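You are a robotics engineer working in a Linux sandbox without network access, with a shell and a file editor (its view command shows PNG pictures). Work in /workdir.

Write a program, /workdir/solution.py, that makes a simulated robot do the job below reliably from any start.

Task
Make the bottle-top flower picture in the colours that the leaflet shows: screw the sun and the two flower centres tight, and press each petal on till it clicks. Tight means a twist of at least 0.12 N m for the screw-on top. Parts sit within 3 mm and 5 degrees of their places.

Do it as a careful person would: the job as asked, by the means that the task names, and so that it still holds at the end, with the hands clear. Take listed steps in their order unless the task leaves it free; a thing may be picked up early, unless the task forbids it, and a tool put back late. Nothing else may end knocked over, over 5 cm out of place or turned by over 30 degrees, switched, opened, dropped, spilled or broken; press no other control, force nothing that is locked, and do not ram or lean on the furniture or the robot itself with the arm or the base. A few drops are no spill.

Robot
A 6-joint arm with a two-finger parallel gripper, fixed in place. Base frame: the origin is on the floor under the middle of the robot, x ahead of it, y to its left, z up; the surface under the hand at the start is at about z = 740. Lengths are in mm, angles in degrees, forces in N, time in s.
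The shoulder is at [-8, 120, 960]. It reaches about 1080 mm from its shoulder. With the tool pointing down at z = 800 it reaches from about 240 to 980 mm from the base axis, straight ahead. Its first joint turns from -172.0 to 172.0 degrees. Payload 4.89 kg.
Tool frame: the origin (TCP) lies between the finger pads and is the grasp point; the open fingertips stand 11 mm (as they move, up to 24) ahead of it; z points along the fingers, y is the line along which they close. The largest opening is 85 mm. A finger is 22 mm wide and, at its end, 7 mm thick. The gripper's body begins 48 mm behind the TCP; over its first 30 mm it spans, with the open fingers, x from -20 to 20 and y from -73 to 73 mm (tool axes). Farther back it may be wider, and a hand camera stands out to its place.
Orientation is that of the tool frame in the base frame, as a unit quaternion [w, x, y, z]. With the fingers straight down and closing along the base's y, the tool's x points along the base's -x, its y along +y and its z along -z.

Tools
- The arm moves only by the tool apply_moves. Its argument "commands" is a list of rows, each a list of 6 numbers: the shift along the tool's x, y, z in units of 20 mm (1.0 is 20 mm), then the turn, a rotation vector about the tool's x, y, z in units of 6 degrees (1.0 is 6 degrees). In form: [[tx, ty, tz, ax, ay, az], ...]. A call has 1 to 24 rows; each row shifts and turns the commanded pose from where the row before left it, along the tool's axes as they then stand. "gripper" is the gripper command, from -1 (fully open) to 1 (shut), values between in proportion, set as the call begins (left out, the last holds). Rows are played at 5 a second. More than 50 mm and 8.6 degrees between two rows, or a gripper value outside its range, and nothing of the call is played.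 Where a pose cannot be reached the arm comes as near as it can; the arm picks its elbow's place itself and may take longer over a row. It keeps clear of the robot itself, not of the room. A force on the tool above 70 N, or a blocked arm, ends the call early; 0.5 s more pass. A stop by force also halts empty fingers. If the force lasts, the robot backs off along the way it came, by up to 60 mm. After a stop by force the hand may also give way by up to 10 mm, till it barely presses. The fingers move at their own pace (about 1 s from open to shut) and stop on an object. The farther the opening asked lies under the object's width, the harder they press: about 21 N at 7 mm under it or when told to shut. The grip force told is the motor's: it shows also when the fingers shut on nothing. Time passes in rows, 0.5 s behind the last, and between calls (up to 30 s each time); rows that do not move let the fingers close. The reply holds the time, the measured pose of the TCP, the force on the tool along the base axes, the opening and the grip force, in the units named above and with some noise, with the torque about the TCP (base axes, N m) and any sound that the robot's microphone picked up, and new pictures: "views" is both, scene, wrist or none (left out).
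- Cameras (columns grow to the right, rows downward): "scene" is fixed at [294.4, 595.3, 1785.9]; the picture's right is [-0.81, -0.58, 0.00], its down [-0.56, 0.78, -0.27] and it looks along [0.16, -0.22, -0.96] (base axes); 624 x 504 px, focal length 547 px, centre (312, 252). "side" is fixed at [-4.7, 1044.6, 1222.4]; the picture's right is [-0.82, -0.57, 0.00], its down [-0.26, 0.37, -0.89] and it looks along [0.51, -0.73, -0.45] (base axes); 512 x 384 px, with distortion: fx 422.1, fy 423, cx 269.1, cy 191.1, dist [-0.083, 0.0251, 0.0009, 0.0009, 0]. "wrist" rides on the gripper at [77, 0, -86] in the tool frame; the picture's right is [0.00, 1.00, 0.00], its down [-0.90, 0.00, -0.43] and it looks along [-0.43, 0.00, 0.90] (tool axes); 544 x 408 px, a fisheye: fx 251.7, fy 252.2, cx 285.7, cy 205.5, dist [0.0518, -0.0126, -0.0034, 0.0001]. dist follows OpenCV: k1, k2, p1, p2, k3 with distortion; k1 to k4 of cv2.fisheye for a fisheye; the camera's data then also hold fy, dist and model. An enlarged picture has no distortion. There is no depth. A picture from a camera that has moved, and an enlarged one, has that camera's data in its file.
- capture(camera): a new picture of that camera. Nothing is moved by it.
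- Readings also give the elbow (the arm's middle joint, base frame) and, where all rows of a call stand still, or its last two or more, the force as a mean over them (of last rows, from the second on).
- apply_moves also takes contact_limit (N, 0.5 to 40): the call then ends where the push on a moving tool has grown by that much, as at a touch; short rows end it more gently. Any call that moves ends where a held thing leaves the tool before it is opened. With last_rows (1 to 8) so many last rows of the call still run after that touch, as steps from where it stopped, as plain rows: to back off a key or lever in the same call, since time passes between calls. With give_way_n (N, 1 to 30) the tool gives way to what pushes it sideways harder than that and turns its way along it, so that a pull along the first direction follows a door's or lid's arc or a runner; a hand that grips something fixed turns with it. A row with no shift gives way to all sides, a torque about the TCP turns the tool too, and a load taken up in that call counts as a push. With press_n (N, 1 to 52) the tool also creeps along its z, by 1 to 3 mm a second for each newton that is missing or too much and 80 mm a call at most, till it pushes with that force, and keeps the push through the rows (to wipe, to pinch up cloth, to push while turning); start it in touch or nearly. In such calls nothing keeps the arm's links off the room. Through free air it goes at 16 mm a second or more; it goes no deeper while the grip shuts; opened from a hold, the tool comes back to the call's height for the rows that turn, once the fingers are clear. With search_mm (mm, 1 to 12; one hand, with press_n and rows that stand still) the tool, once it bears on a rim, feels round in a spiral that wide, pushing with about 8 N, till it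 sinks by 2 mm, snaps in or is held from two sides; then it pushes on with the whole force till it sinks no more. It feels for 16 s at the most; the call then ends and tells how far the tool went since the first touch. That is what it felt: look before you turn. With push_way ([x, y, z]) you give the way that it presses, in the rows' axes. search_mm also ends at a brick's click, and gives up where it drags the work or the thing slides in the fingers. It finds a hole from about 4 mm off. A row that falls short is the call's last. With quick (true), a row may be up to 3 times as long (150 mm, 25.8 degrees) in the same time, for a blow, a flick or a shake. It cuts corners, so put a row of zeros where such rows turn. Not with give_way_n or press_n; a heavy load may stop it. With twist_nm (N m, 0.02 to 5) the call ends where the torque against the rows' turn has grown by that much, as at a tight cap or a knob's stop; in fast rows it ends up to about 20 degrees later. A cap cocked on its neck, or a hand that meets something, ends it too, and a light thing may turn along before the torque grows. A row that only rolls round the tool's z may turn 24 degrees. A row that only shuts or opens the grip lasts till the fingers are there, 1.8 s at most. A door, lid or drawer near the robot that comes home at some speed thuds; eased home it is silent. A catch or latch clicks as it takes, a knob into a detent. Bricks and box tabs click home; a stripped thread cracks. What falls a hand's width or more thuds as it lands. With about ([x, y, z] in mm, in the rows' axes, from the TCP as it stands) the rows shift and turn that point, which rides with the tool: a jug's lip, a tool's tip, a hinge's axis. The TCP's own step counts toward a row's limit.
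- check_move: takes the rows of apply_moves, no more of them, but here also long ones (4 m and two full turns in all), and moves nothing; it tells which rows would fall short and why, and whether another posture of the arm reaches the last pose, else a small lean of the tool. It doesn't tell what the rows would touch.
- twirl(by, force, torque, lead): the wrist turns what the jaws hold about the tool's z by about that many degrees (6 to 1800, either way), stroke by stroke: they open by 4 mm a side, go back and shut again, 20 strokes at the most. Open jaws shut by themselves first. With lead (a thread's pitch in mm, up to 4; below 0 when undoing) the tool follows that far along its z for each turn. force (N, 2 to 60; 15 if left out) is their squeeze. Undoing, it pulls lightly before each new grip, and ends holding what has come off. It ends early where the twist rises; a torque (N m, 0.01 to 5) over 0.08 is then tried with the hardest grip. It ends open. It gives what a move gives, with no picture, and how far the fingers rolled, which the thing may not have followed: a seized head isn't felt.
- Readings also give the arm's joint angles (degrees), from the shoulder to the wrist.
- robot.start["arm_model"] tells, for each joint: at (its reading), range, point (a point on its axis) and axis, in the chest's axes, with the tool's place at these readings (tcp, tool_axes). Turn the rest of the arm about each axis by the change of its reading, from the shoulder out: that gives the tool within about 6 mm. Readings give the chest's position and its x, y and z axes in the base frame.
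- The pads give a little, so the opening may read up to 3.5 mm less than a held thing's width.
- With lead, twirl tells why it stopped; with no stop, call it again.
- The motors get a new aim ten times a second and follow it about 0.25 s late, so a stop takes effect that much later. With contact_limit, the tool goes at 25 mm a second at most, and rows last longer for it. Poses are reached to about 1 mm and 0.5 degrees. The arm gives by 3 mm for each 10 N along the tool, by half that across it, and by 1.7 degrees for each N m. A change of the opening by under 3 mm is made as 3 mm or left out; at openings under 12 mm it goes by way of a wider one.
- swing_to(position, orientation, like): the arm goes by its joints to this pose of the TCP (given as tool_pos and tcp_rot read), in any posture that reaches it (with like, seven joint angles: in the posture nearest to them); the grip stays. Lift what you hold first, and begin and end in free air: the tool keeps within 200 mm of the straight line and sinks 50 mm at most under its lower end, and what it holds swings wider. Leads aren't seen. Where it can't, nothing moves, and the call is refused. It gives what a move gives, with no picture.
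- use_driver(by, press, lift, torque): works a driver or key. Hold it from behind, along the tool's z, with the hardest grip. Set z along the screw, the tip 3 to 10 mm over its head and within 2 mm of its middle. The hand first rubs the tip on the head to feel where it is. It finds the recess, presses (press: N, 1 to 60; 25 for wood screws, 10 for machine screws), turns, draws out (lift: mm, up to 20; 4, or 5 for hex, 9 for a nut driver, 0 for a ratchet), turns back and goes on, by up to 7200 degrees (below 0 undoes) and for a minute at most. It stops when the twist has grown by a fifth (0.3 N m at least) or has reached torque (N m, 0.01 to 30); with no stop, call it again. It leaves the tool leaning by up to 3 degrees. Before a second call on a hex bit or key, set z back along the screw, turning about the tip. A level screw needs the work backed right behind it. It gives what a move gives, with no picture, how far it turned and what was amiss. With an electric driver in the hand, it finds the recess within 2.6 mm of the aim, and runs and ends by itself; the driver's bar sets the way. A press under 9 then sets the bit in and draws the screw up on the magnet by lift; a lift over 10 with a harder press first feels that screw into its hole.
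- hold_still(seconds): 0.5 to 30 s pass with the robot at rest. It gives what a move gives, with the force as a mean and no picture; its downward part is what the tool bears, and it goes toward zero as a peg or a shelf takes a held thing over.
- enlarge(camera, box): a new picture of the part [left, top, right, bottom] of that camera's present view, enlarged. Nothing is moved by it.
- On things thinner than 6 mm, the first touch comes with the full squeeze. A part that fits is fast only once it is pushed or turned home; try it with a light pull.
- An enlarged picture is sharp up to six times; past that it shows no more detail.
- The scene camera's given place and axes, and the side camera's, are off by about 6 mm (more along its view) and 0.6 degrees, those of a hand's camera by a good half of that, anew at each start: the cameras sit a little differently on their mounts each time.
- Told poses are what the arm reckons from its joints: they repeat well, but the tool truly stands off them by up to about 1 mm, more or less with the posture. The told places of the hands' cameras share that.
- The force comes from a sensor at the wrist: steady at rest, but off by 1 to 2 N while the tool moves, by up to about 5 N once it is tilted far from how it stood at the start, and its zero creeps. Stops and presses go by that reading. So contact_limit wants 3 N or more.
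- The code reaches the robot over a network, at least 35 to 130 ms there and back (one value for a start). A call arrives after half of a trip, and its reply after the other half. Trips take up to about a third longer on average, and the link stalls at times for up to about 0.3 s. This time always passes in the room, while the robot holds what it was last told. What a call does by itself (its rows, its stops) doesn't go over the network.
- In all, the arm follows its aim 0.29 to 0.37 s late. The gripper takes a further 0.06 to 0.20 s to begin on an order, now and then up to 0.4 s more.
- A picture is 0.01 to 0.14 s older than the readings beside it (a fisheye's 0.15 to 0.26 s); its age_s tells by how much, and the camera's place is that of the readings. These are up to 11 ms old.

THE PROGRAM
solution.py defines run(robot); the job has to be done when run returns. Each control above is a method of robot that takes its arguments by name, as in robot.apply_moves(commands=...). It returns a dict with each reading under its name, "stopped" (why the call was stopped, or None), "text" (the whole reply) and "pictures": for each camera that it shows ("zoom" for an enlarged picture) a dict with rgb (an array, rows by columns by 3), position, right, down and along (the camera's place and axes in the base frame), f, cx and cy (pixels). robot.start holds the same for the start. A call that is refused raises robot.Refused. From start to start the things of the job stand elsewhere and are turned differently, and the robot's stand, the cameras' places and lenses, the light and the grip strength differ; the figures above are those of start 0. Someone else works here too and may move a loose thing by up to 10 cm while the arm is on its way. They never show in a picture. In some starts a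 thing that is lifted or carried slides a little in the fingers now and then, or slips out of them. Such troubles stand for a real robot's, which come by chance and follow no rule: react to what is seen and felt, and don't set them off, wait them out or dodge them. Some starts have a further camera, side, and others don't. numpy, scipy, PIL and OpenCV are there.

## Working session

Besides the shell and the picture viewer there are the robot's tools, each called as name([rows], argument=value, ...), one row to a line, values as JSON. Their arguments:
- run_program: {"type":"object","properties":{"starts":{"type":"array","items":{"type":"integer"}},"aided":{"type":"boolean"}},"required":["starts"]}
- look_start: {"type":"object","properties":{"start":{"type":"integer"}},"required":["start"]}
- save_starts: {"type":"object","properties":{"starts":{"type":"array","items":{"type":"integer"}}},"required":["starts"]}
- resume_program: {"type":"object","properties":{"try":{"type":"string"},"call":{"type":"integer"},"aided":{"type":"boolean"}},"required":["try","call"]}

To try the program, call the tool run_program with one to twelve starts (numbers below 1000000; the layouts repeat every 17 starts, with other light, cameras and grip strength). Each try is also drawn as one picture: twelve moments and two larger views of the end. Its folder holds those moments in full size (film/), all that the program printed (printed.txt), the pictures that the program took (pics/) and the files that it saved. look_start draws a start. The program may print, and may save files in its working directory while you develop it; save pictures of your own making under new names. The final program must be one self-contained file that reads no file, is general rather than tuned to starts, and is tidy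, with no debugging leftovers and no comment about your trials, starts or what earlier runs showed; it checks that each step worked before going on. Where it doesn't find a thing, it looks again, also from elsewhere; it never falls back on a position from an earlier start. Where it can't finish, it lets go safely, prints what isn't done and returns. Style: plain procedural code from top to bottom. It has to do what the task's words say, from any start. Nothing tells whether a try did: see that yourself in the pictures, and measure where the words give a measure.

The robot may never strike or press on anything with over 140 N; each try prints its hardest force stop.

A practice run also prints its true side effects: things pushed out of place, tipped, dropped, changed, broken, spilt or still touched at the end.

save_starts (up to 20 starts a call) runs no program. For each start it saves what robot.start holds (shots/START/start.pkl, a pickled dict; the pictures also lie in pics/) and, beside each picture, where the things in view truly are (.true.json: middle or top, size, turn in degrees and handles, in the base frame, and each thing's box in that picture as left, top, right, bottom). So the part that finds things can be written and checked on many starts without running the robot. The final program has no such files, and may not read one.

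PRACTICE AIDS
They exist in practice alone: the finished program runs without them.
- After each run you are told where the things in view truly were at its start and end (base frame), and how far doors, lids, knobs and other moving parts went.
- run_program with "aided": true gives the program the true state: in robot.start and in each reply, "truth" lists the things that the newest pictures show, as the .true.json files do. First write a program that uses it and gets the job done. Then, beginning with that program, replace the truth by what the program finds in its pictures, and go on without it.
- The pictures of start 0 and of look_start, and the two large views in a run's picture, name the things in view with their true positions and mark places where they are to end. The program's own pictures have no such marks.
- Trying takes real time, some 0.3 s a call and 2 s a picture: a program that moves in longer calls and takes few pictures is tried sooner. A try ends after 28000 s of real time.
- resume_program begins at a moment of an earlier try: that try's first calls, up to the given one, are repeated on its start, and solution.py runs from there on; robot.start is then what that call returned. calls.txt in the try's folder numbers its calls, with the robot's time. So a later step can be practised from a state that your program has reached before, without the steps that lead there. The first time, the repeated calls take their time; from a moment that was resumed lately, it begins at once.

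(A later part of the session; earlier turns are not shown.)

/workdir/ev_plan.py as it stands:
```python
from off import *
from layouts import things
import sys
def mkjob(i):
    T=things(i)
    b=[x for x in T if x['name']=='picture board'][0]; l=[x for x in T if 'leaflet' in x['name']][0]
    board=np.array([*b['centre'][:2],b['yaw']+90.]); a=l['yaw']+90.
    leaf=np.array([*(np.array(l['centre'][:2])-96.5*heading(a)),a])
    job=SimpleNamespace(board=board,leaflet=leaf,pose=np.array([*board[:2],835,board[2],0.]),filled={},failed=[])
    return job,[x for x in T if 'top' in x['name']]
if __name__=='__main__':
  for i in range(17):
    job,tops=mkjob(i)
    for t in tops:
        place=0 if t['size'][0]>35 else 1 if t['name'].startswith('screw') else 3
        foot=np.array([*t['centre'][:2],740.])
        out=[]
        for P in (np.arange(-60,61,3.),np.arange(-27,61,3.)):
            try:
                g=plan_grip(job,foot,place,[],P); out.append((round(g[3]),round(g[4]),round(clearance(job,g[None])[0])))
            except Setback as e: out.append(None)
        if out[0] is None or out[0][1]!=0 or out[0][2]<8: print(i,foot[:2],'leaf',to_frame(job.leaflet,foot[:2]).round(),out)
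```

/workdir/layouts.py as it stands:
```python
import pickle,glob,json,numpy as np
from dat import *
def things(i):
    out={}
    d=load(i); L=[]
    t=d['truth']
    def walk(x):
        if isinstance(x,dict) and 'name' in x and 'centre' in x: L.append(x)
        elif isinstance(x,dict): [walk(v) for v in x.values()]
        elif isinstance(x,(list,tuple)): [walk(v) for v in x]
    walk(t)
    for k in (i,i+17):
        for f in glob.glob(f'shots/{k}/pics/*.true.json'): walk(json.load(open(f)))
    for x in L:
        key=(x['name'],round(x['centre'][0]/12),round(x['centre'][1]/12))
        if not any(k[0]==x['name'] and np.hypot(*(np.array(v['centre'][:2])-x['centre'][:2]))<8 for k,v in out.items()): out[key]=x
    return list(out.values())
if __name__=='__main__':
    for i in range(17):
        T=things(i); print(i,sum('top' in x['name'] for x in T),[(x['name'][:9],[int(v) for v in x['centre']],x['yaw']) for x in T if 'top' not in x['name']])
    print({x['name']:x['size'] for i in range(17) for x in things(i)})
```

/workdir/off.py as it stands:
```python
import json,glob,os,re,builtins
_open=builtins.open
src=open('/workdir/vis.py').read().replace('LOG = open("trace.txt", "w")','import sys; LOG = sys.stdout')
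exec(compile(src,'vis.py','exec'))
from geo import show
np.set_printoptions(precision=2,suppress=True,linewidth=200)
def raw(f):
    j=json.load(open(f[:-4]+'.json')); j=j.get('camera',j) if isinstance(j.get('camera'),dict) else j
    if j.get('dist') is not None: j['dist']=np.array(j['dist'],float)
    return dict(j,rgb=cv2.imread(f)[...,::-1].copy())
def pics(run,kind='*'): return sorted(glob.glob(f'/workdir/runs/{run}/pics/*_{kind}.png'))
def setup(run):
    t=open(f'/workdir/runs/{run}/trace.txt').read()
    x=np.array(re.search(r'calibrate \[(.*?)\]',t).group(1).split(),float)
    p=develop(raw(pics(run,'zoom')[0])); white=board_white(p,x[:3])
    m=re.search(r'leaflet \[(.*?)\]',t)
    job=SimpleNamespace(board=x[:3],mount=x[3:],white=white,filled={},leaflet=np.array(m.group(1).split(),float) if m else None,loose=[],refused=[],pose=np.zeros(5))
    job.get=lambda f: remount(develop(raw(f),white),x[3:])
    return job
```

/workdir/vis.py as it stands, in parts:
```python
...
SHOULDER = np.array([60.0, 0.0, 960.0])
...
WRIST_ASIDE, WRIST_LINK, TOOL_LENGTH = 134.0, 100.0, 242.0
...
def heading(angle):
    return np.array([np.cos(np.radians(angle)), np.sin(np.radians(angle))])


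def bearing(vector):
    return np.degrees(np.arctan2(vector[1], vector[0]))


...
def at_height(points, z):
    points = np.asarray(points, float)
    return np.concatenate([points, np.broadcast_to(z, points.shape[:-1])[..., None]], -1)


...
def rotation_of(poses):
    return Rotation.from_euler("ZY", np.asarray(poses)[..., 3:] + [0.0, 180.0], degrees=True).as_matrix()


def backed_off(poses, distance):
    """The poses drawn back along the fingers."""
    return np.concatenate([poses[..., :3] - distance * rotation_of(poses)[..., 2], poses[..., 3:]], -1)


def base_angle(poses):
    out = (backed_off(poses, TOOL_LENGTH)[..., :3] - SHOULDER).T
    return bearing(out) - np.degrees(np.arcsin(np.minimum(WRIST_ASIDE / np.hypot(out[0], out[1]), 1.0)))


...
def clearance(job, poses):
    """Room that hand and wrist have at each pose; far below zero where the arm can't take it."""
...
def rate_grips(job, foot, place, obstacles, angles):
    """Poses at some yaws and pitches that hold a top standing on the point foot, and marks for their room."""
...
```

run_program(starts=[54,60,61,62,63,64,65,66,67,68,69,70])

```text
start 54: the program ran to its end; ended at 580 s after 288 calls; force stops 0; side effects: none; picture: runs/027_start54/film.png
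truly, at the start (base frame, mm): screw-on top middle [438.0, 347.0, 747.0], turned -91.0 degrees; screw-on top middle [742.0, 93.0, 747.0], turned -179.0 degrees; screw-on top middle [864.0, 42.0, 747.0], turned 147.0 degrees; press-on top middle [662.0, 714.0, 746.0], turned 149.0 degrees; press-on top middle [693.0, -3.0, 746.0], turned -58.0 degrees; press-on top middle [588.0, 717.0, 746.0], turned 35.0 degrees; press-on top middle [419.0, 509.0, 746.0], turned -94.0 degrees; press-on top middle [390.0, 208.0, 746.0], turned -131.0 degrees; press-on top middle [384.0, 385.0, 746.0], turned -78.0 degrees; press-on top middle [580.0, 110.0, 746.0], turned 50.0 degrees; press-on top middle [547.0, 49.0, 746.0], turned -100.0 degrees; press-on top middle [583.0, 578.0, 746.0], turned -157.0 degrees; press-on top middle [455.0, 632.0, 746.0], turned -125.0 degrees; picture board middle [598.0, 350.0, 757.0], turned -90.0 degrees; spindle gear middle [528.0, 760.0, 769.0], turned -90.0 degrees
truly, at the end (base frame, mm): screw-on top middle [619.0, 443.0, 770.0], turned 85.0 degrees; screw-on top middle [586.0, 309.0, 770.0], turned -7.0 degrees; screw-on top middle [665.0, 220.0, 770.0], turned -9.0 degrees; press-on top middle [585.0, 419.0, 766.0], turned 139.0 degrees; press-on top middle [632.0, 403.0, 766.0], turned -79.0 degrees; press-on top middle [586.0, 468.0, 766.0], turned -7.0 degrees; press-on top middle [661.0, 443.0, 766.0], turned -109.0 degrees; press-on top middle [633.0, 483.0, 766.0], turned -110.0 degrees; press-on top middle [628.0, 308.0, 766.0], turned -105.0 degrees; press-on top middle [599.0, 348.0, 766.0], turned 85.0 degrees; press-on top middle [552.0, 284.0, 766.0], turned -79.0 degrees; press-on top middle [552.0, 334.0, 766.0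], turned 170.0 degrees; press-on top middle [599.0, 269.0, 766.0], turned -104.0 degrees; picture board middle [598.0, 349.0, 757.0], turned -91.0 degrees; flower picture leaflet middle [852.0, 344.0, 873.0], turned -91.0 degrees
The leaflet shows: orange, white, yellow, purple, pink, purple, purple, pink, red, blue, red, red, blue
Done: all tops are fitted.

start 60: the program ran to its end; ended at 595 s after 297 calls; force stops 0; side effects: none; picture: runs/027_start60/film.png
truly, at the start (base frame, mm): screw-on top middle [650.0, 527.0, 747.0], turned 3.0 degrees; screw-on top middle [509.0, -69.0, 747.0], turned 57.0 degrees; screw-on top middle [414.0, -80.0, 747.0], turned 55.0 degrees; press-on top middle [794.0, 462.0, 746.0], turned 101.0 degrees; press-on top middle [529.0, -5.0, 746.0], turned 73.0 degrees; press-on top middle [356.0, 513.0, 746.0], turned -50.0 degrees; press-on top middle [474.0, 496.0, 746.0], turned 125.0 degrees; press-on top middle [576.0, -73.0, 746.0], turned 122.0 degrees; press-on top middle [444.0, 212.0, 746.0], turned -11.0 degrees; press-on top middle [726.0, -67.0, 746.0], turned 42.0 degrees; press-on top middle [809.0, -50.0, 746.0], turned 18.0 degrees; press-on top middle [448.0, 423.0, 746.0], turned 118.0 degrees; press-on top middle [546.0, 545.0, 746.0], turned -111.0 degrees; picture board middle [598.0, 250.0, 757.0], turned -90.0 degrees; spindle gear middle [528.0, 660.0, 769.0], turned -90.0 degrees
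truly, at the end (base frame, mm): screw-on top middle [616.0, 345.0, 770.0], turned 174.0 degrees; screw-on top middle [584.0, 210.0, 770.0], turned -115.0 degrees; screw-on top middle [663.0, 121.0, 770.0], turned -88.0 degrees; press-on top middle [582.0, 320.0, 766.0], turned 86.0 degrees; press-on top middle [629.0, 385.0, 766.0], turned 120.0 degrees; press-on top middle [582.0, 370.0, 766.0], turned -92.0 degrees; press-on top middle [658.0, 345.0, 766.0], turned 107.0 degrees; press-on top middle [629.0, 305.0, 766.0], turned 110.0 degrees; press-on top middle [626.0, 210.0, 766.0], turned -11.0 degrees; press-on top middle [596.0, 170.0, 766.0], turned 27.0 degrees; press-on top middle [549.0, 185.0, 766.0], turned 78.0 degrees; press-on top middle [550.0, 235.0, 766.0], turned 88.0 degrees; press-on top middle [597.0, 250.0, 766.0], turned -113.0 degrees; picture board middle [596.0, 250.0, 757.0], turned -90.0 degrees; flower picture leaflet middle [828.0, 215.0, 873.0], turned -88.0 degrees
The leaflet shows: orange, white, yellow, purple, pink, purple, purple, pink, red, blue, red, red, blue
Setback: the white top has been moved
Setback: the top is out of reach
Done: all tops are fitted.

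start 61: the program ran to its end; ended at 1260 s after 658 calls; force stops 0; side effects: none; picture: runs/027_start61/film.png
truly, at the start (base frame, mm): screw-on top middle [655.0, 580.0, 747.0], turned -88.0 degrees; screw-on top middle [543.0, -115.0, 747.0], turned -48.0 degrees; screw-on top middle [456.0, -18.0, 747.0], turned 89.0 degrees; press-on top middle [592.0, 556.0, 746.0], turned -102.0 degrees; press-on top middle [745.0, 62.0, 746.0], turned -7.0 degrees; press-on top middle [743.0, 569.0, 746.0], turned -121.0 degrees; press-on top middle [741.0, 322.0, 746.0], turned -100.0 degrees; press-on top middle [656.0, -77.0, 746.0], turned 2.0 degrees; press-on top middle [673.0, 657.0, 746.0], turned 65.0 degrees; press-on top middle [607.0, -25.0, 746.0], turned 169.0 degrees; press-on top middle [499.0, 71.0, 746.0], turned -83.0 degrees; press-on top middle [524.0, 517.0, 746.0], turned 113.0 degrees; press-on top middle [454.0, 533.0, 746.0], turned 76.0 degrees; spindle gear middle [528.0, 710.0, 769.0], turned -90.0 degrees; picture board middle [598.0, 300.0, 757.0], turned -90.0 degrees
truly, at the end (base frame, mm): screw-on top middle [618.0, 394.0, 770.0], turned 85.0 degrees; screw-on top middle [586.0, 259.0, 770.0], turned -177.0 degrees; screw-on top middle [665.0, 171.0, 770.0], turned -68.0 degrees; press-on top middle [945.0, 918.0, 755.0], turned -52.0 degrees; press-on top middle [632.0, 434.0, 766.0], turned 24.0 degrees; press-on top middle [585.0, 419.0, 766.0], turned -148.0 degrees; press-on top middle [660.0, 394.0, 766.0], turned -88.0 degrees; press-on top middle [631.0, 354.0, 766.0], turned -13.0 degrees; press-on top middle [552.0, 235.0, 766.0], turned 38.0 degrees; press-on top middle [599.0, 219.0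, 766.0], turned 151.0 degrees; press-on top middle [552.0, 284.0, 766.0], turned -68.0 degrees; press-on top middle [628.0, 259.0, 766.0], turned 89.0 degrees; press-on top middle [599.0, 299.0, 766.0], turned 78.0 degrees; picture board middle [598.0, 299.0, 757.0], turned -90.0 degrees; flower picture leaflet middle [873.0, 317.0, 873.0], turned -92.0 degrees
The leaflet shows: orange, white, yellow, purple, pink, purple, purple, pink, red, blue, red, red, blue
Setback: the top has slipped out of the fingers
Setback: the top is out of reach
Setback: no loose purple top lies where one seemed to be
Setback: no loose purple top lies where one seemed to be
Setback: no loose purple top is to be seen
Setback: the top is out of reach
Setback: no loose purple top lies where one seemed to be
Setback: no loose purple top lies where one seemed to be
Setback: no loose purple top is to be seen
Setback: the top is out of reach
Setback: no loose purple top lies where one seemed to be
Setback: no loose purple top lies where one seemed to be
Setback: no loose purple top is to be seen
Setback: the top is out of reach
Setback: no loose purple top lies where one seemed to be
Setback: no loose purple top lies where one seemed to be
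Setback: no loose purple top is to be seen
Setback: the top is out of reach
Setback: no loose purple top lies where one seemed to be
Setback: no loose purple top lies where one seemed to be
Setback: no loose purple top is to be seen
Not done: the purple top of a left petal.

start 62: the program ran to its end; ended at 564 s after 269 calls; force stops 0; side effects: none; picture: runs/027_start62/film.png
truly, at the start (base frame, mm): screw-on top middle [884.0, 70.0, 747.0], turned -68.0 degrees; screw-on top middle [641.0, -431.0, 747.0], turned 26.0 degrees; screw-on top middle [823.0, -476.0, 747.0], turned 66.0 degrees; press-on top middle [935.0, 127.0, 746.0], turned 63.0 degrees; press-on top middle [595.0, -523.0, 746.0], turned 50.0 degrees; press-on top middle [466.0, -207.0, 746.0], turned -43.0 degrees; press-on top middle [527.0, 54.0, 746.0], turned 76.0 degrees; press-on top middle [694.0, -502.0, 746.0], turned -69.0 degrees; press-on top middle [721.0, 192.0, 746.0], turned -43.0 degrees; press-on top middle [708.0, -594.0, 746.0], turned -108.0 degrees; press-on top middle [514.0, -319.0, 746.0], turned 35.0 degrees; press-on top middle [724.0, 79.0, 746.0], turned -139.0 degrees; press-on top middle [616.0, 14.0, 746.0], turned 121.0 degrees; spindle gear middle [628.0, 210.0, 769.0], turned -90.0 degrees; double gear middle [683.0, 300.0, 755.0], turned -90.0 degrees; crank gear middle [648.0, 420.0, 765.0], turned -90.0 degrees
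truly, at the end (base frame, mm): screw-on top middle [718.0, -104.0, 770.0], turned 100.0 degrees; screw-on top middle [685.0, -239.0, 770.0], turned -123.0 degrees; screw-on top middle [764.0, -327.0, 770.0], turned -112.0 degrees; press-on top middle [683.0, -128.0, 766.0], turned 60.0 degrees; press-on top middle [730.0, -144.0, 766.0], turned 71.0 degrees; press-on top middle [760.0, -104.0, 766.0], turned -85.0 degrees; press-on top middle [684.0, -79.0, 766.0], turned 70.0 degrees; press-on top middle [731.0, -64.0, 766.0], turned -90.0 degrees; press-on top middle [650.0, -263.0, 766.0], turned -49.0 degrees; press-on top middle [697.0, -279.0, 766.0], turned -93.0 degrees; press-on top middle [727.0, -239.0, 766.0], turned 53.0 degrees; press-on top middle [651.0, -214.0, 767.0], turned -164.0 degrees; press-on top middle [698.0, -199.0, 766.0], turned 65.0 degrees; picture board middle [697.0, -199.0, 757.0], turned -90.0 degrees; flower picture leaflet middle [973.0, -216.0, 873.0], turned -93.0 degrees
The leaflet shows: orange, white, yellow, purple, pink, purple, purple, pink, red, blue, red, red, blue
Done: all tops are fitted.

start 63: the program ran to its end; ended at 607 s after 311 calls; force stops 0; side effects: none; picture: runs/027_start63/film.png
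truly, at the start (base frame, mm): screw-on top middle [444.0, 393.0, 747.0], turned 23.0 degrees; screw-on top middle [728.0, 105.0, 747.0], turned -84.0 degrees; screw-on top middle [664.0, 120.0, 747.0], turned 161.0 degrees; press-on top middle [758.0, 624.0, 746.0], turned -150.0 degrees; press-on top middle [437.0, 293.0, 746.0], turned -65.0 degrees; press-on top middle [645.0, 650.0, 746.0], turned -100.0 degrees; press-on top middle [600.0, 598.0, 746.0], turned 11.0 degrees; press-on top middle [803.0, 68.0, 746.0], turned 177.0 degrees; press-on top middle [444.0, 582.0, 746.0], turned 67.0 degrees; press-on top middle [346.0, 226.0, 746.0], turned -104.0 degrees; press-on top middle [565.0, -16.0, 746.0], turned -97.0 degrees; press-on top middle [725.0, 694.0, 746.0], turned -72.0 degrees; press-on top middle [603.0, 740.0, 746.0], turned 124.0 degrees
truly, at the end (base frame, mm): screw-on top middle [617.0, 444.0, 770.0], turned -131.0 degrees; screw-on top middle [583.0, 309.0, 770.0], turned 83.0 degrees; screw-on top middle [661.0, 220.0, 770.0], turned -9.0 degrees; press-on top middle [583.0, 420.0, 766.0], turned -152.0 degrees; press-on top middle [631.0, 484.0, 766.0], turned -53.0 degrees; press-on top middle [583.0, 469.0, 766.0], turned -136.0 degrees; press-on top middle [659.0, 443.0, 766.0], turned -1.0 degrees; press-on top middle [629.0, 404.0, 766.0], turned -156.0 degrees; press-on top middle [625.0, 309.0, 766.0], turned 40.0 degrees; press-on top middle [596.0, 349.0, 766.0], turned -89.0 degrees; press-on top middle [549.0, 335.0, 766.0], turned -77.0 degrees; press-on top middle [548.0, 285.0, 766.0], turned -93.0 degrees; press-on top middle [595.0, 269.0, 766.0], turned 153.0 degrees; picture board middle [595.0, 349.0, 757.0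], turned -91.0 degrees; flower picture leaflet middle [847.0, 350.0, 873.0], turned -91.0 degrees
The leaflet shows: orange, white, yellow, purple, pink, purple, purple, pink, red, blue, red, red, blue
Done: all tops are fitted.

start 64: the program ran to its end; ended at 579 s after 279 calls; force stops 0; side effects: none; picture: runs/027_start64/film.png
truly, at the start (base frame, mm): screw-on top middle [676.0, -306.0, 747.0], turned -56.0 degrees; screw-on top middle [207.0, -621.0, 747.0], turned 10.0 degrees; screw-on top middle [274.0, -583.0, 747.0], turned -87.0 degrees; press-on top middle [861.0, -347.0, 746.0], turned -18.0 degrees; press-on top middle [149.0, -526.0, 746.0], turned 81.0 degrees; press-on top middle [489.0, -271.0, 746.0], turned 73.0 degrees; press-on top middle [536.0, -170.0, 746.0], turned 71.0 degrees; press-on top middle [262.0, -847.0, 746.0], turned -38.0 degrees; press-on top middle [640.0, -114.0, 746.0], turned -2.0 degrees; press-on top middle [345.0, -763.0, 746.0], turned -73.0 degrees; press-on top middle [286.0, -468.0, 746.0], turned 22.0 degrees; press-on top middle [345.0, -380.0, 746.0], turned 59.0 degrees; press-on top middle [630.0, -217.0, 746.0], turned -105.0 degrees; spindle gear middle [734.0, -154.0, 769.0], turned -135.0 degrees; picture board middle [493.0, -494.0, 757.0], turned -135.0 degrees
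truly, at the end (base frame, mm): screw-on top middle [573.0, -439.0, 770.0], turned 105.0 degrees; screw-on top middle [456.0, -513.0, 770.0], turned -137.0 degrees; screw-on top middle [451.0, -632.0, 770.0], turned 111.0 degrees; press-on top middle [566.0, -398.0, 766.0], turned -33.0 degrees; press-on top middle [611.0, -420.0, 766.0], turned 62.0 degrees; press-on top middle [603.0, -469.0, 766.0], turned 69.0 degrees; press-on top middle [532.0, -433.0, 766.0], turned 65.0 degrees; press-on top middle [555.0, -477.0, 766.0], turned -32.0 degrees; press-on top middle [414.0, -507.0, 766.0], turned -26.0 degrees; press-on top middle [493.0, -494.0, 766.0], turned -109.0 degrees; press-on top middle [449.0, -472.0, 766.0], turned 40.0 degrees; press-on top middle [486.0, -542.0, 766.0], turned 65.0 degrees; press-on top middle [437.0, -551.0, 766.0], turned -151.0 degrees; picture board middle [492.0, -493.0, 757.0], turned -135.0 degrees; flower picture leaflet middle [692.0, -649.0, 873.0], turned -138.0 degrees
The leaflet shows: orange, white, yellow, purple, pink, purple, purple, pink, red, blue, red, red, blue
Setback: the purple top has been moved
Done: all tops are fitted.

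start 65: the program ran to its end; ended at 729 s after 347 calls; force stops 0; side effects: none; picture: runs/027_start65/film.png
truly, at the start (base frame, mm): screw-on top middle [787.0, 582.0, 747.0], turned -141.0 degrees; screw-on top middle [581.0, -21.0, 747.0], turned 43.0 degrees; screw-on top middle [625.0, 107.0, 747.0], turned 9.0 degrees; press-on top middle [656.0, 619.0, 746.0], turned -67.0 degrees; press-on top middle [474.0, 220.0, 746.0], turned 162.0 degrees; press-on top middle [733.0, 657.0, 746.0], turned 125.0 degrees; press-on top middle [729.0, 586.0, 746.0], turned 131.0 degrees; press-on top middle [696.0, 26.0, 746.0], turned 10.0 degrees; press-on top middle [577.0, 622.0, 746.0], turned -57.0 degrees; press-on top middle [504.0, 112.0, 746.0], turned -154.0 degrees; press-on top middle [372.0, 129.0, 746.0], turned -153.0 degrees; press-on top middle [630.0, 679.0, 746.0], turned 2.0 degrees; press-on top middle [429.0, 438.0, 746.0], turned 162.0 degrees
truly, at the end (base frame, mm): screw-on top middle [668.0, 445.0, 770.0], turned 148.0 degrees; screw-on top middle [635.0, 310.0, 770.0], turned -95.0 degrees; screw-on top middle [715.0, 222.0, 770.0], turned -159.0 degrees; press-on top middle [634.0, 470.0, 766.0], turned -100.0 degrees; press-on top middle [681.0, 485.0, 766.0], turned -177.0 degrees; press-on top middle [634.0, 421.0, 766.0], turned 92.0 degrees; press-on top middle [710.0, 445.0, 766.0], turned 126.0 degrees; press-on top middle [681.0, 405.0, 766.0], turned -14.0 degrees; press-on top middle [677.0, 310.0, 766.0], turned -82.0 degrees; press-on top middle [648.0, 270.0, 766.0], turned 176.0 degrees; press-on top middle [601.0, 335.0, 766.0], turned -150.0 degrees; press-on top middle [601.0, 286.0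, 766.0], turned -30.0 degrees; press-on top middle [648.0, 350.0, 766.0], turned 163.0 degrees; picture board middle [648.0, 350.0, 757.0], turned -90.0 degrees; flower picture leaflet middle [931.0, 376.0, 873.0], turned -90.0 degrees
The leaflet shows: orange, white, yellow, purple, pink, purple, purple, pink, red, blue, red, red, blue
Setback: the top has slipped out of the fingers
Setback: the top has slipped out of the fingers
Done: all tops are fitted.

start 66: the program ran to its end; ended at 870 s after 495 calls; force stops 0; side effects: none; picture: runs/027_start66/film.png
truly, at the start (base frame, mm): screw-on top middle [842.0, 637.0, 747.0], turned 132.0 degrees; screw-on top middle [554.0, 68.0, 747.0], turned 103.0 degrees; screw-on top middle [704.0, 43.0, 747.0], turned 174.0 degrees; press-on top middle [437.0, 614.0, 746.0], turned 130.0 degrees; press-on top middle [629.0, 62.0, 746.0], turned 12.0 degrees; press-on top middle [389.0, 404.0, 746.0], turned -143.0 degrees; press-on top middle [416.0, 549.0, 746.0], turned 46.0 degrees; press-on top middle [530.0, -3.0, 746.0], turned -31.0 degrees; press-on top middle [575.0, 581.0, 746.0], turned -78.0 degrees; press-on top middle [411.0, 184.0, 746.0], turned -109.0 degrees; press-on top middle [425.0, 274.0, 746.0], turned 40.0 degrees; press-on top middle [663.0, 582.0, 746.0], turned 160.0 degrees; press-on top middle [509.0, 562.0, 746.0], turned 31.0 degrees; picture board middle [598.0, 350.0, 757.0], turned -90.0 degrees; flower picture leaflet middle [832.0, 350.0, 873.0], turned -91.0 degrees
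truly, at the end (base frame, mm): screw-on top middle [919.0, 669.0, 747.0], turned 126.0 degrees; screw-on top middle [583.0, 307.0, 769.0], turned -55.0 degrees; screw-on top middle [661.0, 217.0, 770.0], turned 13.0 degrees; press-on top middle [584.0, 418.0, 766.0], turned 121.0 degrees; press-on top middle [633.0, 481.0, 766.0], turned 48.0 degrees; press-on top middle [661.0, 440.0, 766.0], turned -152.0 degrees; press-on top middle [585.0, 467.0, 766.0], turned 1.0 degrees; press-on top middle [631.0, 401.0, 766.0], turned -52.0 degrees; press-on top middle [550.0, 333.0, 766.0], turned -117.0 degrees; press-on top middle [595.0, 267.0, 766.0], turned -154.0 degrees; press-on top middle [625.0, 306.0, 766.0], turned 36.0 degrees; press-on top middle [549.0, 284.0, 766.0], turned 137.0 degrees; press-on top middle [597.0, 347.0, 766.0], turned 20.0 degrees; picture board middle [596.0, 347.0, 757.0], turned -92.0 degrees; flower picture leaflet middle [832.0, 350.0, 873.0], turned -91.0 degrees
The leaflet shows: orange, white, yellow, purple, pink, purple, purple, pink, red, blue, red, red, blue
Setback: the yellow top has been moved
Setback: the top is out of reach
Setback: the top is out of reach
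Setback: the top is out of reach
Setback: the top is out of reach
Setback: the top is out of reach
Setback: no yellow top lies where one seemed to be
Setback: no loose yellow top is to be seen
Setback: the top is out of reach
Setback: no yellow top lies where one seemed to be
Setback: the top is out of reach
Setback: the top is out of reach
Setback: the top is out of reach
Setback: the top is out of reach
Setback: no loose yellow top is to be seen
Setback: the top is out of reach
Setback: no yellow top lies where one seemed to be
Setback: the top is out of reach
Setback: the top is out of reach
Setback: the top is out of reach
Not done: the yellow top of the left flower's centre.

start 67: the program ran to its end; ended at 641 s after 325 calls; force stops 0; side effects: none; picture: runs/027_start67/film.png
truly, at the start (base frame, mm): screw-on top middle [764.0, 337.0, 747.0], turned 125.0 degrees; screw-on top middle [672.0, -295.0, 747.0], turned 141.0 degrees; screw-on top middle [992.0, -288.0, 747.0], turned 52.0 degrees; press-on top middle [906.0, 266.0, 746.0], turned 19.0 degrees; press-on top middle [984.0, -395.0, 746.0], turned -67.0 degrees; press-on top middle [437.0, 53.0, 746.0], turned -123.0 degrees; press-on top middle [584.0, 139.0, 746.0], turned 57.0 degrees; press-on top middle [570.0, -319.0, 746.0], turned -177.0 degrees; press-on top middle [857.0, 178.0, 746.0], turned -170.0 degrees; press-on top middle [833.0, -311.0, 746.0], turned 22.0 degrees; press-on top middle [846.0, -408.0, 746.0], turned -34.0 degrees; press-on top middle [665.0, 189.0, 746.0], turned -17.0 degrees; press-on top middle [754.0, 175.0, 746.0], turned -123.0 degrees; picture board middle [748.0, -50.0, 757.0], turned -90.0 degrees
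truly, at the end (base frame, mm): screw-on top middle [768.0, 48.0, 770.0], turned -83.0 degrees; screw-on top middle [733.0, -87.0, 770.0], turned -11.0 degrees; screw-on top middle [811.0, -176.0, 770.0], turned -119.0 degrees; press-on top middle [735.0, 73.0, 766.0], turned 7.0 degrees; press-on top middle [780.0, 7.0, 766.0], turned -64.0 degrees; press-on top middle [734.0, 24.0, 766.0], turned -114.0 degrees; press-on top middle [810.0, 47.0, 766.0], turned 51.0 degrees; press-on top middle [782.0, 87.0, 766.0], turned -99.0 degrees; press-on top middle [700.0, -61.0, 766.0], turned 169.0 degrees; press-on top middle [745.0, -127.0, 766.0], turned 22.0 degrees; press-on top middle [699.0, -111.0, 766.0], turned 0.0 degrees; press-on top middle [775.0, -88.0, 766.0], turned -40.0 degrees; press-on top middle [747.0, -47.0, 766.0], turned -93.0 degrees; picture board middle [746.0, -47.0, 757.0], turned -91.0 degrees; flower picture leaflet middle [1010.0, -14.0, 873.0], turned -93.0 degrees
The leaflet shows: orange, white, yellow, purple, pink, purple, purple, pink, red, blue, red, red, blue
Setback: no loose purple top lies where one seemed to be
Setback: no loose purple top lies where one seemed to be
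Done: all tops are fitted.

start 68: the program ran to its end; ended at 590 s after 284 calls; force stops 0; side effects: none; picture: runs/027_start68/film.png
truly, at the start (base frame, mm): screw-on top middle [426.0, 464.0, 747.0], turned -129.0 degrees; screw-on top middle [679.0, 110.0, 747.0], turned -82.0 degrees; screw-on top middle [601.0, -73.0, 747.0], turned -69.0 degrees; press-on top middle [706.0, 591.0, 746.0], turned -96.0 degrees; press-on top middle [533.0, 126.0, 746.0], turned 108.0 degrees; press-on top middle [654.0, 637.0, 746.0], turned -175.0 degrees; press-on top middle [393.0, 550.0, 746.0], turned -69.0 degrees; press-on top middle [625.0, 78.0, 746.0], turned -167.0 degrees; press-on top middle [759.0, 636.0, 746.0], turned 19.0 degrees; press-on top middle [407.0, 184.0, 746.0], turned 14.0 degrees; press-on top middle [475.0, 63.0, 746.0], turned -1.0 degrees; press-on top middle [329.0, 681.0, 746.0], turned -138.0 degrees; press-on top middle [405.0, 661.0, 746.0], turned 83.0 degrees
truly, at the end (base frame, mm): screw-on top middle [618.0, 444.0, 770.0], turned 39.0 degrees; screw-on top middle [586.0, 309.0, 770.0], turned 71.0 degrees; screw-on top middle [666.0, 221.0, 770.0], turned 143.0 degrees; press-on top middle [660.0, 444.0, 766.0], turned -73.0 degrees; press-on top middle [631.0, 484.0, 766.0], turned 141.0 degrees; press-on top middle [584.0, 420.0, 766.0], turned -172.0 degrees; press-on top middle [584.0, 469.0, 766.0], turned -111.0 degrees; press-on top middle [631.0, 404.0, 766.0], turned 166.0 degrees; press-on top middle [552.0, 334.0, 766.0], turned -8.0 degrees; press-on top middle [599.0, 349.0, 766.0], turned 39.0 degrees; press-on top middle [628.0, 309.0, 766.0], turned 26.0 degrees; press-on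 top middle [552.0, 285.0, 766.0], turned 177.0 degrees; press-on top middle [599.0, 269.0, 766.0], turned 101.0 degrees; picture board middle [598.0, 349.0, 757.0], turned -90.0 degrees; flower picture leaflet middle [849.0, 368.0, 873.0], turned -87.0 degrees
The leaflet shows: orange, white, yellow, purple, pink, purple, purple, pink, red, blue, red, red, blue
Done: all tops are fitted.

start 69: the program ran to its end; ended at 556 s after 270 calls; force stops 0; side effects: none; picture: runs/027_start69/film.png
truly, at the start (base frame, mm): screw-on top middle [638.0, 517.0, 747.0], turned -101.0 degrees; screw-on top middle [504.0, 92.0, 747.0], turned -1.0 degrees; screw-on top middle [848.0, 52.0, 747.0], turned 93.0 degrees; press-on top middle [540.0, 188.0, 746.0], turned 87.0 degrees; press-on top middle [633.0, -80.0, 746.0], turned -165.0 degrees; press-on top middle [749.0, 509.0, 746.0], turned 72.0 degrees; press-on top middle [714.0, 571.0, 746.0], turned -118.0 degrees; press-on top middle [792.0, -42.0, 746.0], turned -120.0 degrees; press-on top middle [484.0, 442.0, 746.0], turned -161.0 degrees; press-on top middle [476.0, -54.0, 746.0], turned -140.0 degrees; press-on top middle [907.0, -43.0, 746.0], turned 34.0 degrees; press-on top middle [521.0, 322.0, 746.0], turned 115.0 degrees; press-on top middle [807.0, 461.0, 746.0], turned -60.0 degrees; picture board middle [698.0, 250.0, 757.0], turned -90.0 degrees
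truly, at the end (base frame, mm): screw-on top middle [717.0, 345.0, 770.0], turned 75.0 degrees; screw-on top middle [685.0, 210.0, 770.0], turned -151.0 degrees; screw-on top middle [765.0, 122.0, 770.0], turned -78.0 degrees; press-on top middle [759.0, 345.0, 766.0], turned 96.0 degrees; press-on top middle [730.0, 305.0, 766.0], turned -177.0 degrees; press-on top middle [683.0, 370.0, 766.0], turned 48.0 degrees; press-on top middle [683.0, 321.0, 766.0], turned -139.0 degrees; press-on top middle [730.0, 385.0, 766.0], turned -75.0 degrees; press-on top middle [651.0, 235.0, 766.0], turned 170.0 degrees; press-on top middle [698.0, 170.0, 766.0], turned -149.0 degrees; press-on top middle [651.0, 186.0, 766.0], turned 49.0 degrees; press-on top middle [727.0, 210.0, 766.0], turned 100.0 degrees; press-on top middle [698.0, 250.0, 766.0], turned -48.0 degrees; picture board middle [697.0, 250.0, 757.0], turned -90.0 degrees; flower picture leaflet middle [971.0, 309.0, 873.0], turned -92.0 degrees
The leaflet shows: orange, white, yellow, purple, pink, purple, purple, pink, red, blue, red, red, blue
Done: all tops are fitted.

start 70: the program ran to its end; ended at 621 s after 304 calls; force stops 0; side effects: none; picture: runs/027_start70/film.png
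truly, at the start (base frame, mm): screw-on top middle [707.0, 638.0, 747.0], turned 1.0 degrees; screw-on top middle [493.0, 313.0, 747.0], turned 139.0 degrees; screw-on top middle [512.0, -11.0, 747.0], turned 96.0 degrees; press-on top middle [471.0, 601.0, 746.0], turned -103.0 degrees; press-on top middle [776.0, -45.0, 746.0], turned 178.0 degrees; press-on top middle [780.0, 667.0, 746.0], turned -144.0 degrees; press-on top middle [524.0, 399.0, 746.0], turned -148.0 degrees; press-on top middle [737.0, 51.0, 746.0], turned -131.0 degrees; press-on top middle [807.0, 599.0, 746.0], turned -161.0 degrees; press-on top middle [900.0, 40.0, 746.0], turned 5.0 degrees; press-on top middle [596.0, 38.0, 746.0], turned -50.0 degrees; press-on top middle [632.0, 615.0, 746.0], turned -65.0 degrees; press-on top middle [538.0, 453.0, 746.0], turned -103.0 degrees
truly, at the end (base frame, mm): screw-on top middle [716.0, 445.0, 770.0], turned 148.0 degrees; screw-on top middle [683.0, 310.0, 770.0], turned -38.0 degrees; screw-on top middle [763.0, 222.0, 770.0], turned -52.0 degrees; press-on top middle [681.0, 420.0, 766.0], turned -108.0 degrees; press-on top middle [728.0, 405.0, 766.0], turned 160.0 degrees; press-on top middle [682.0, 469.0, 766.0], turned 178.0 degrees; press-on top middle [758.0, 445.0, 766.0], turned -151.0 degrees; press-on top middle [729.0, 485.0, 766.0], turned -92.0 degrees; press-on top middle [725.0, 310.0, 766.0], turned 176.0 degrees; press-on top middle [696.0, 270.0, 766.0], turned -22.0 degrees; press-on top middle [649.0, 285.0, 766.0], turned -30.0 degrees; press-on top middle [649.0, 334.0, 766.0], turned -98.0 degrees; press-on top middle [696.0, 350.0, 766.0], turned -100.0 degrees; picture board middle [695.0, 350.0, 757.0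], turned -90.0 degrees; flower picture leaflet middle [979.0, 345.0, 873.0], turned -91.0 degrees
The leaflet shows: orange, white, yellow, purple, pink, purple, purple, pink, red, blue, red, red, blue
Done: all tops are fitted.
```

```bash
cd /workdir && grep -A14 -m1 "== place 2" runs/027_start66/trace.txt | cut -c1-130; grep -B6 -A2 -m1 "has slipped" runs/027_start61/trace.txt | cut -c1-130; grep -B3 -A3 "no loose purple" runs/027_start67/trace.txt | cut -c1-120 | head -12; cat > ev_far.py <<'E'
from ev_plan import *
job,tops=mkjob(15); foot=np.array([919,669,740.])
def terms(poses):
    axes = rotation_of(poses); left = at_height(heading(base_angle(poses) + 90.0).T, 0.0)
    link = np.cross(axes[..., 2], left); link /= np.linalg.norm(link, axis=1, keepdims=True)
    roll = bearing([-(link * axes[..., 0]).sum(1), (link * axes[..., 1]).sum(1)])
    joint = backed_off(poses, TOOL_LENGTH)[:, :3] - WRIST_LINK * link; forearm = joint - WRIST_ASIDE * left
    return np.linalg.norm(forearm - SHOULDER, axis=1), roll
import off
for pit in (-45,-36,-27,30,45,54,60):
    A=np.array([(y,pit) for y in np.arange(-180,180,3.)])
    real=off.clearance; off.clearance=lambda j,p: np.full(len(p),50.)
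    P,_=off.rate_grips(job,foot,1,[],A); off.clearance=real
    reach,roll=terms(P); c=np.min([clearance(job,backed_off(P,d)) for d in (0,30,80)],axis=0)
    ok=reach<812; print(pit,'min reach %.0f'%reach.min(),[(int(a),int(r),int(ro),int(cc)) for a,r,ro,cc in zip(A[ok,0],reach[ok],roll[ok],c[ok])][::2])
E
python3 ev_far.py
```

```text
   == place 2
   top yellow [843.22 637.71] [-0.25 -0.05] [1.]
   dip 0.03711455
   grip [833.52 639.24 767.2  171.    42.  ] [16.43]
   top yellow [843.22 637.71] [0. 0.] [0.]
   SETBACK the yellow top has been moved [817.66 641.76 785.03 171.    42.  ]
   SETBACK the top is out of reach [784.61 646.99 822.19 171.    42.  ]
   fallen yellow [459.38 162.03] 0.0
   SETBACK the top is out of reach [ 604.6   647.74 1060.     49.94    0.  ]
   fallen yellow [460.32 161.6 ] 0.0
   SETBACK the top is out of reach [ 404.91  683.35 1060.     63.22    0.  ]
   fallen yellow [460.24 161.46] 0.0
   SETBACK the top is out of reach [ 630.45 -173.7  1060.    -16.94    0.  ]
   fallen yellow [460.18 163.12] 0.0
   SETBACK the top is out of reach [ 596.    771.44 1060.     55.21  -20.  ]
   == place 5
   top purple [592.36 556.1 ] [-0.13 -0.09] [1.]
   dip 0.031269014
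   grip [592.36 556.1  767.    36.     0.  ] [41.]
   top purple [592.31 556.21] [-0.05  0.1 ] [1.]
   . 330.1 [662.8, 400.2, 835.3] [-0.5, 0.1, 0.3] 0.0   stopped in row 5: the held thing left the tool; the commanded pose is now 
   SETBACK the top has slipped out of the fingers [662.8  400.2  835.3    3.67   0.11]
   top purple [744.07 569.54] [-0.04 -0.14] [1.]
   dip 0.026164308
   == place 6
   fallen purple [806.66  48.71] 0.85516495
   lie purple [809.52  47.94 767.05  -1.04  -1.42] [0.92 1.   1.  ] [ 2.87 -0.77  7.05] [np.float64(0.94), np.float64(0.
   SETBACK no loose purple top lies where one seemed to be [817.71   7.46 865.92 105.   -24.  ]
   fallen purple [733.32  73.65] 0.85429984
   lie purple [734.16  74.32 767.19  -0.37  -3.  ] [1.   0.88 0.9 ] [0.84 0.67 7.19] [np.float64(0.92), np.float64(0.92)
   SETBACK no loose purple top lies where one seemed to be [738.97  52.57 872.71 105.   -12.  ]
   top purple [436.99  54.05] [-0.17 -0.16] [1.]
   dip 0.033268765
   grip [436.99  54.05 767.   -12.     0.  ] [41.]
-45 min reach 831 []
-36 min reach 849 []
-27 min reach 874 []
30 min reach 865 []
45 min reach 831 []
54 min reach 820 []
60 min reach 818 []
```

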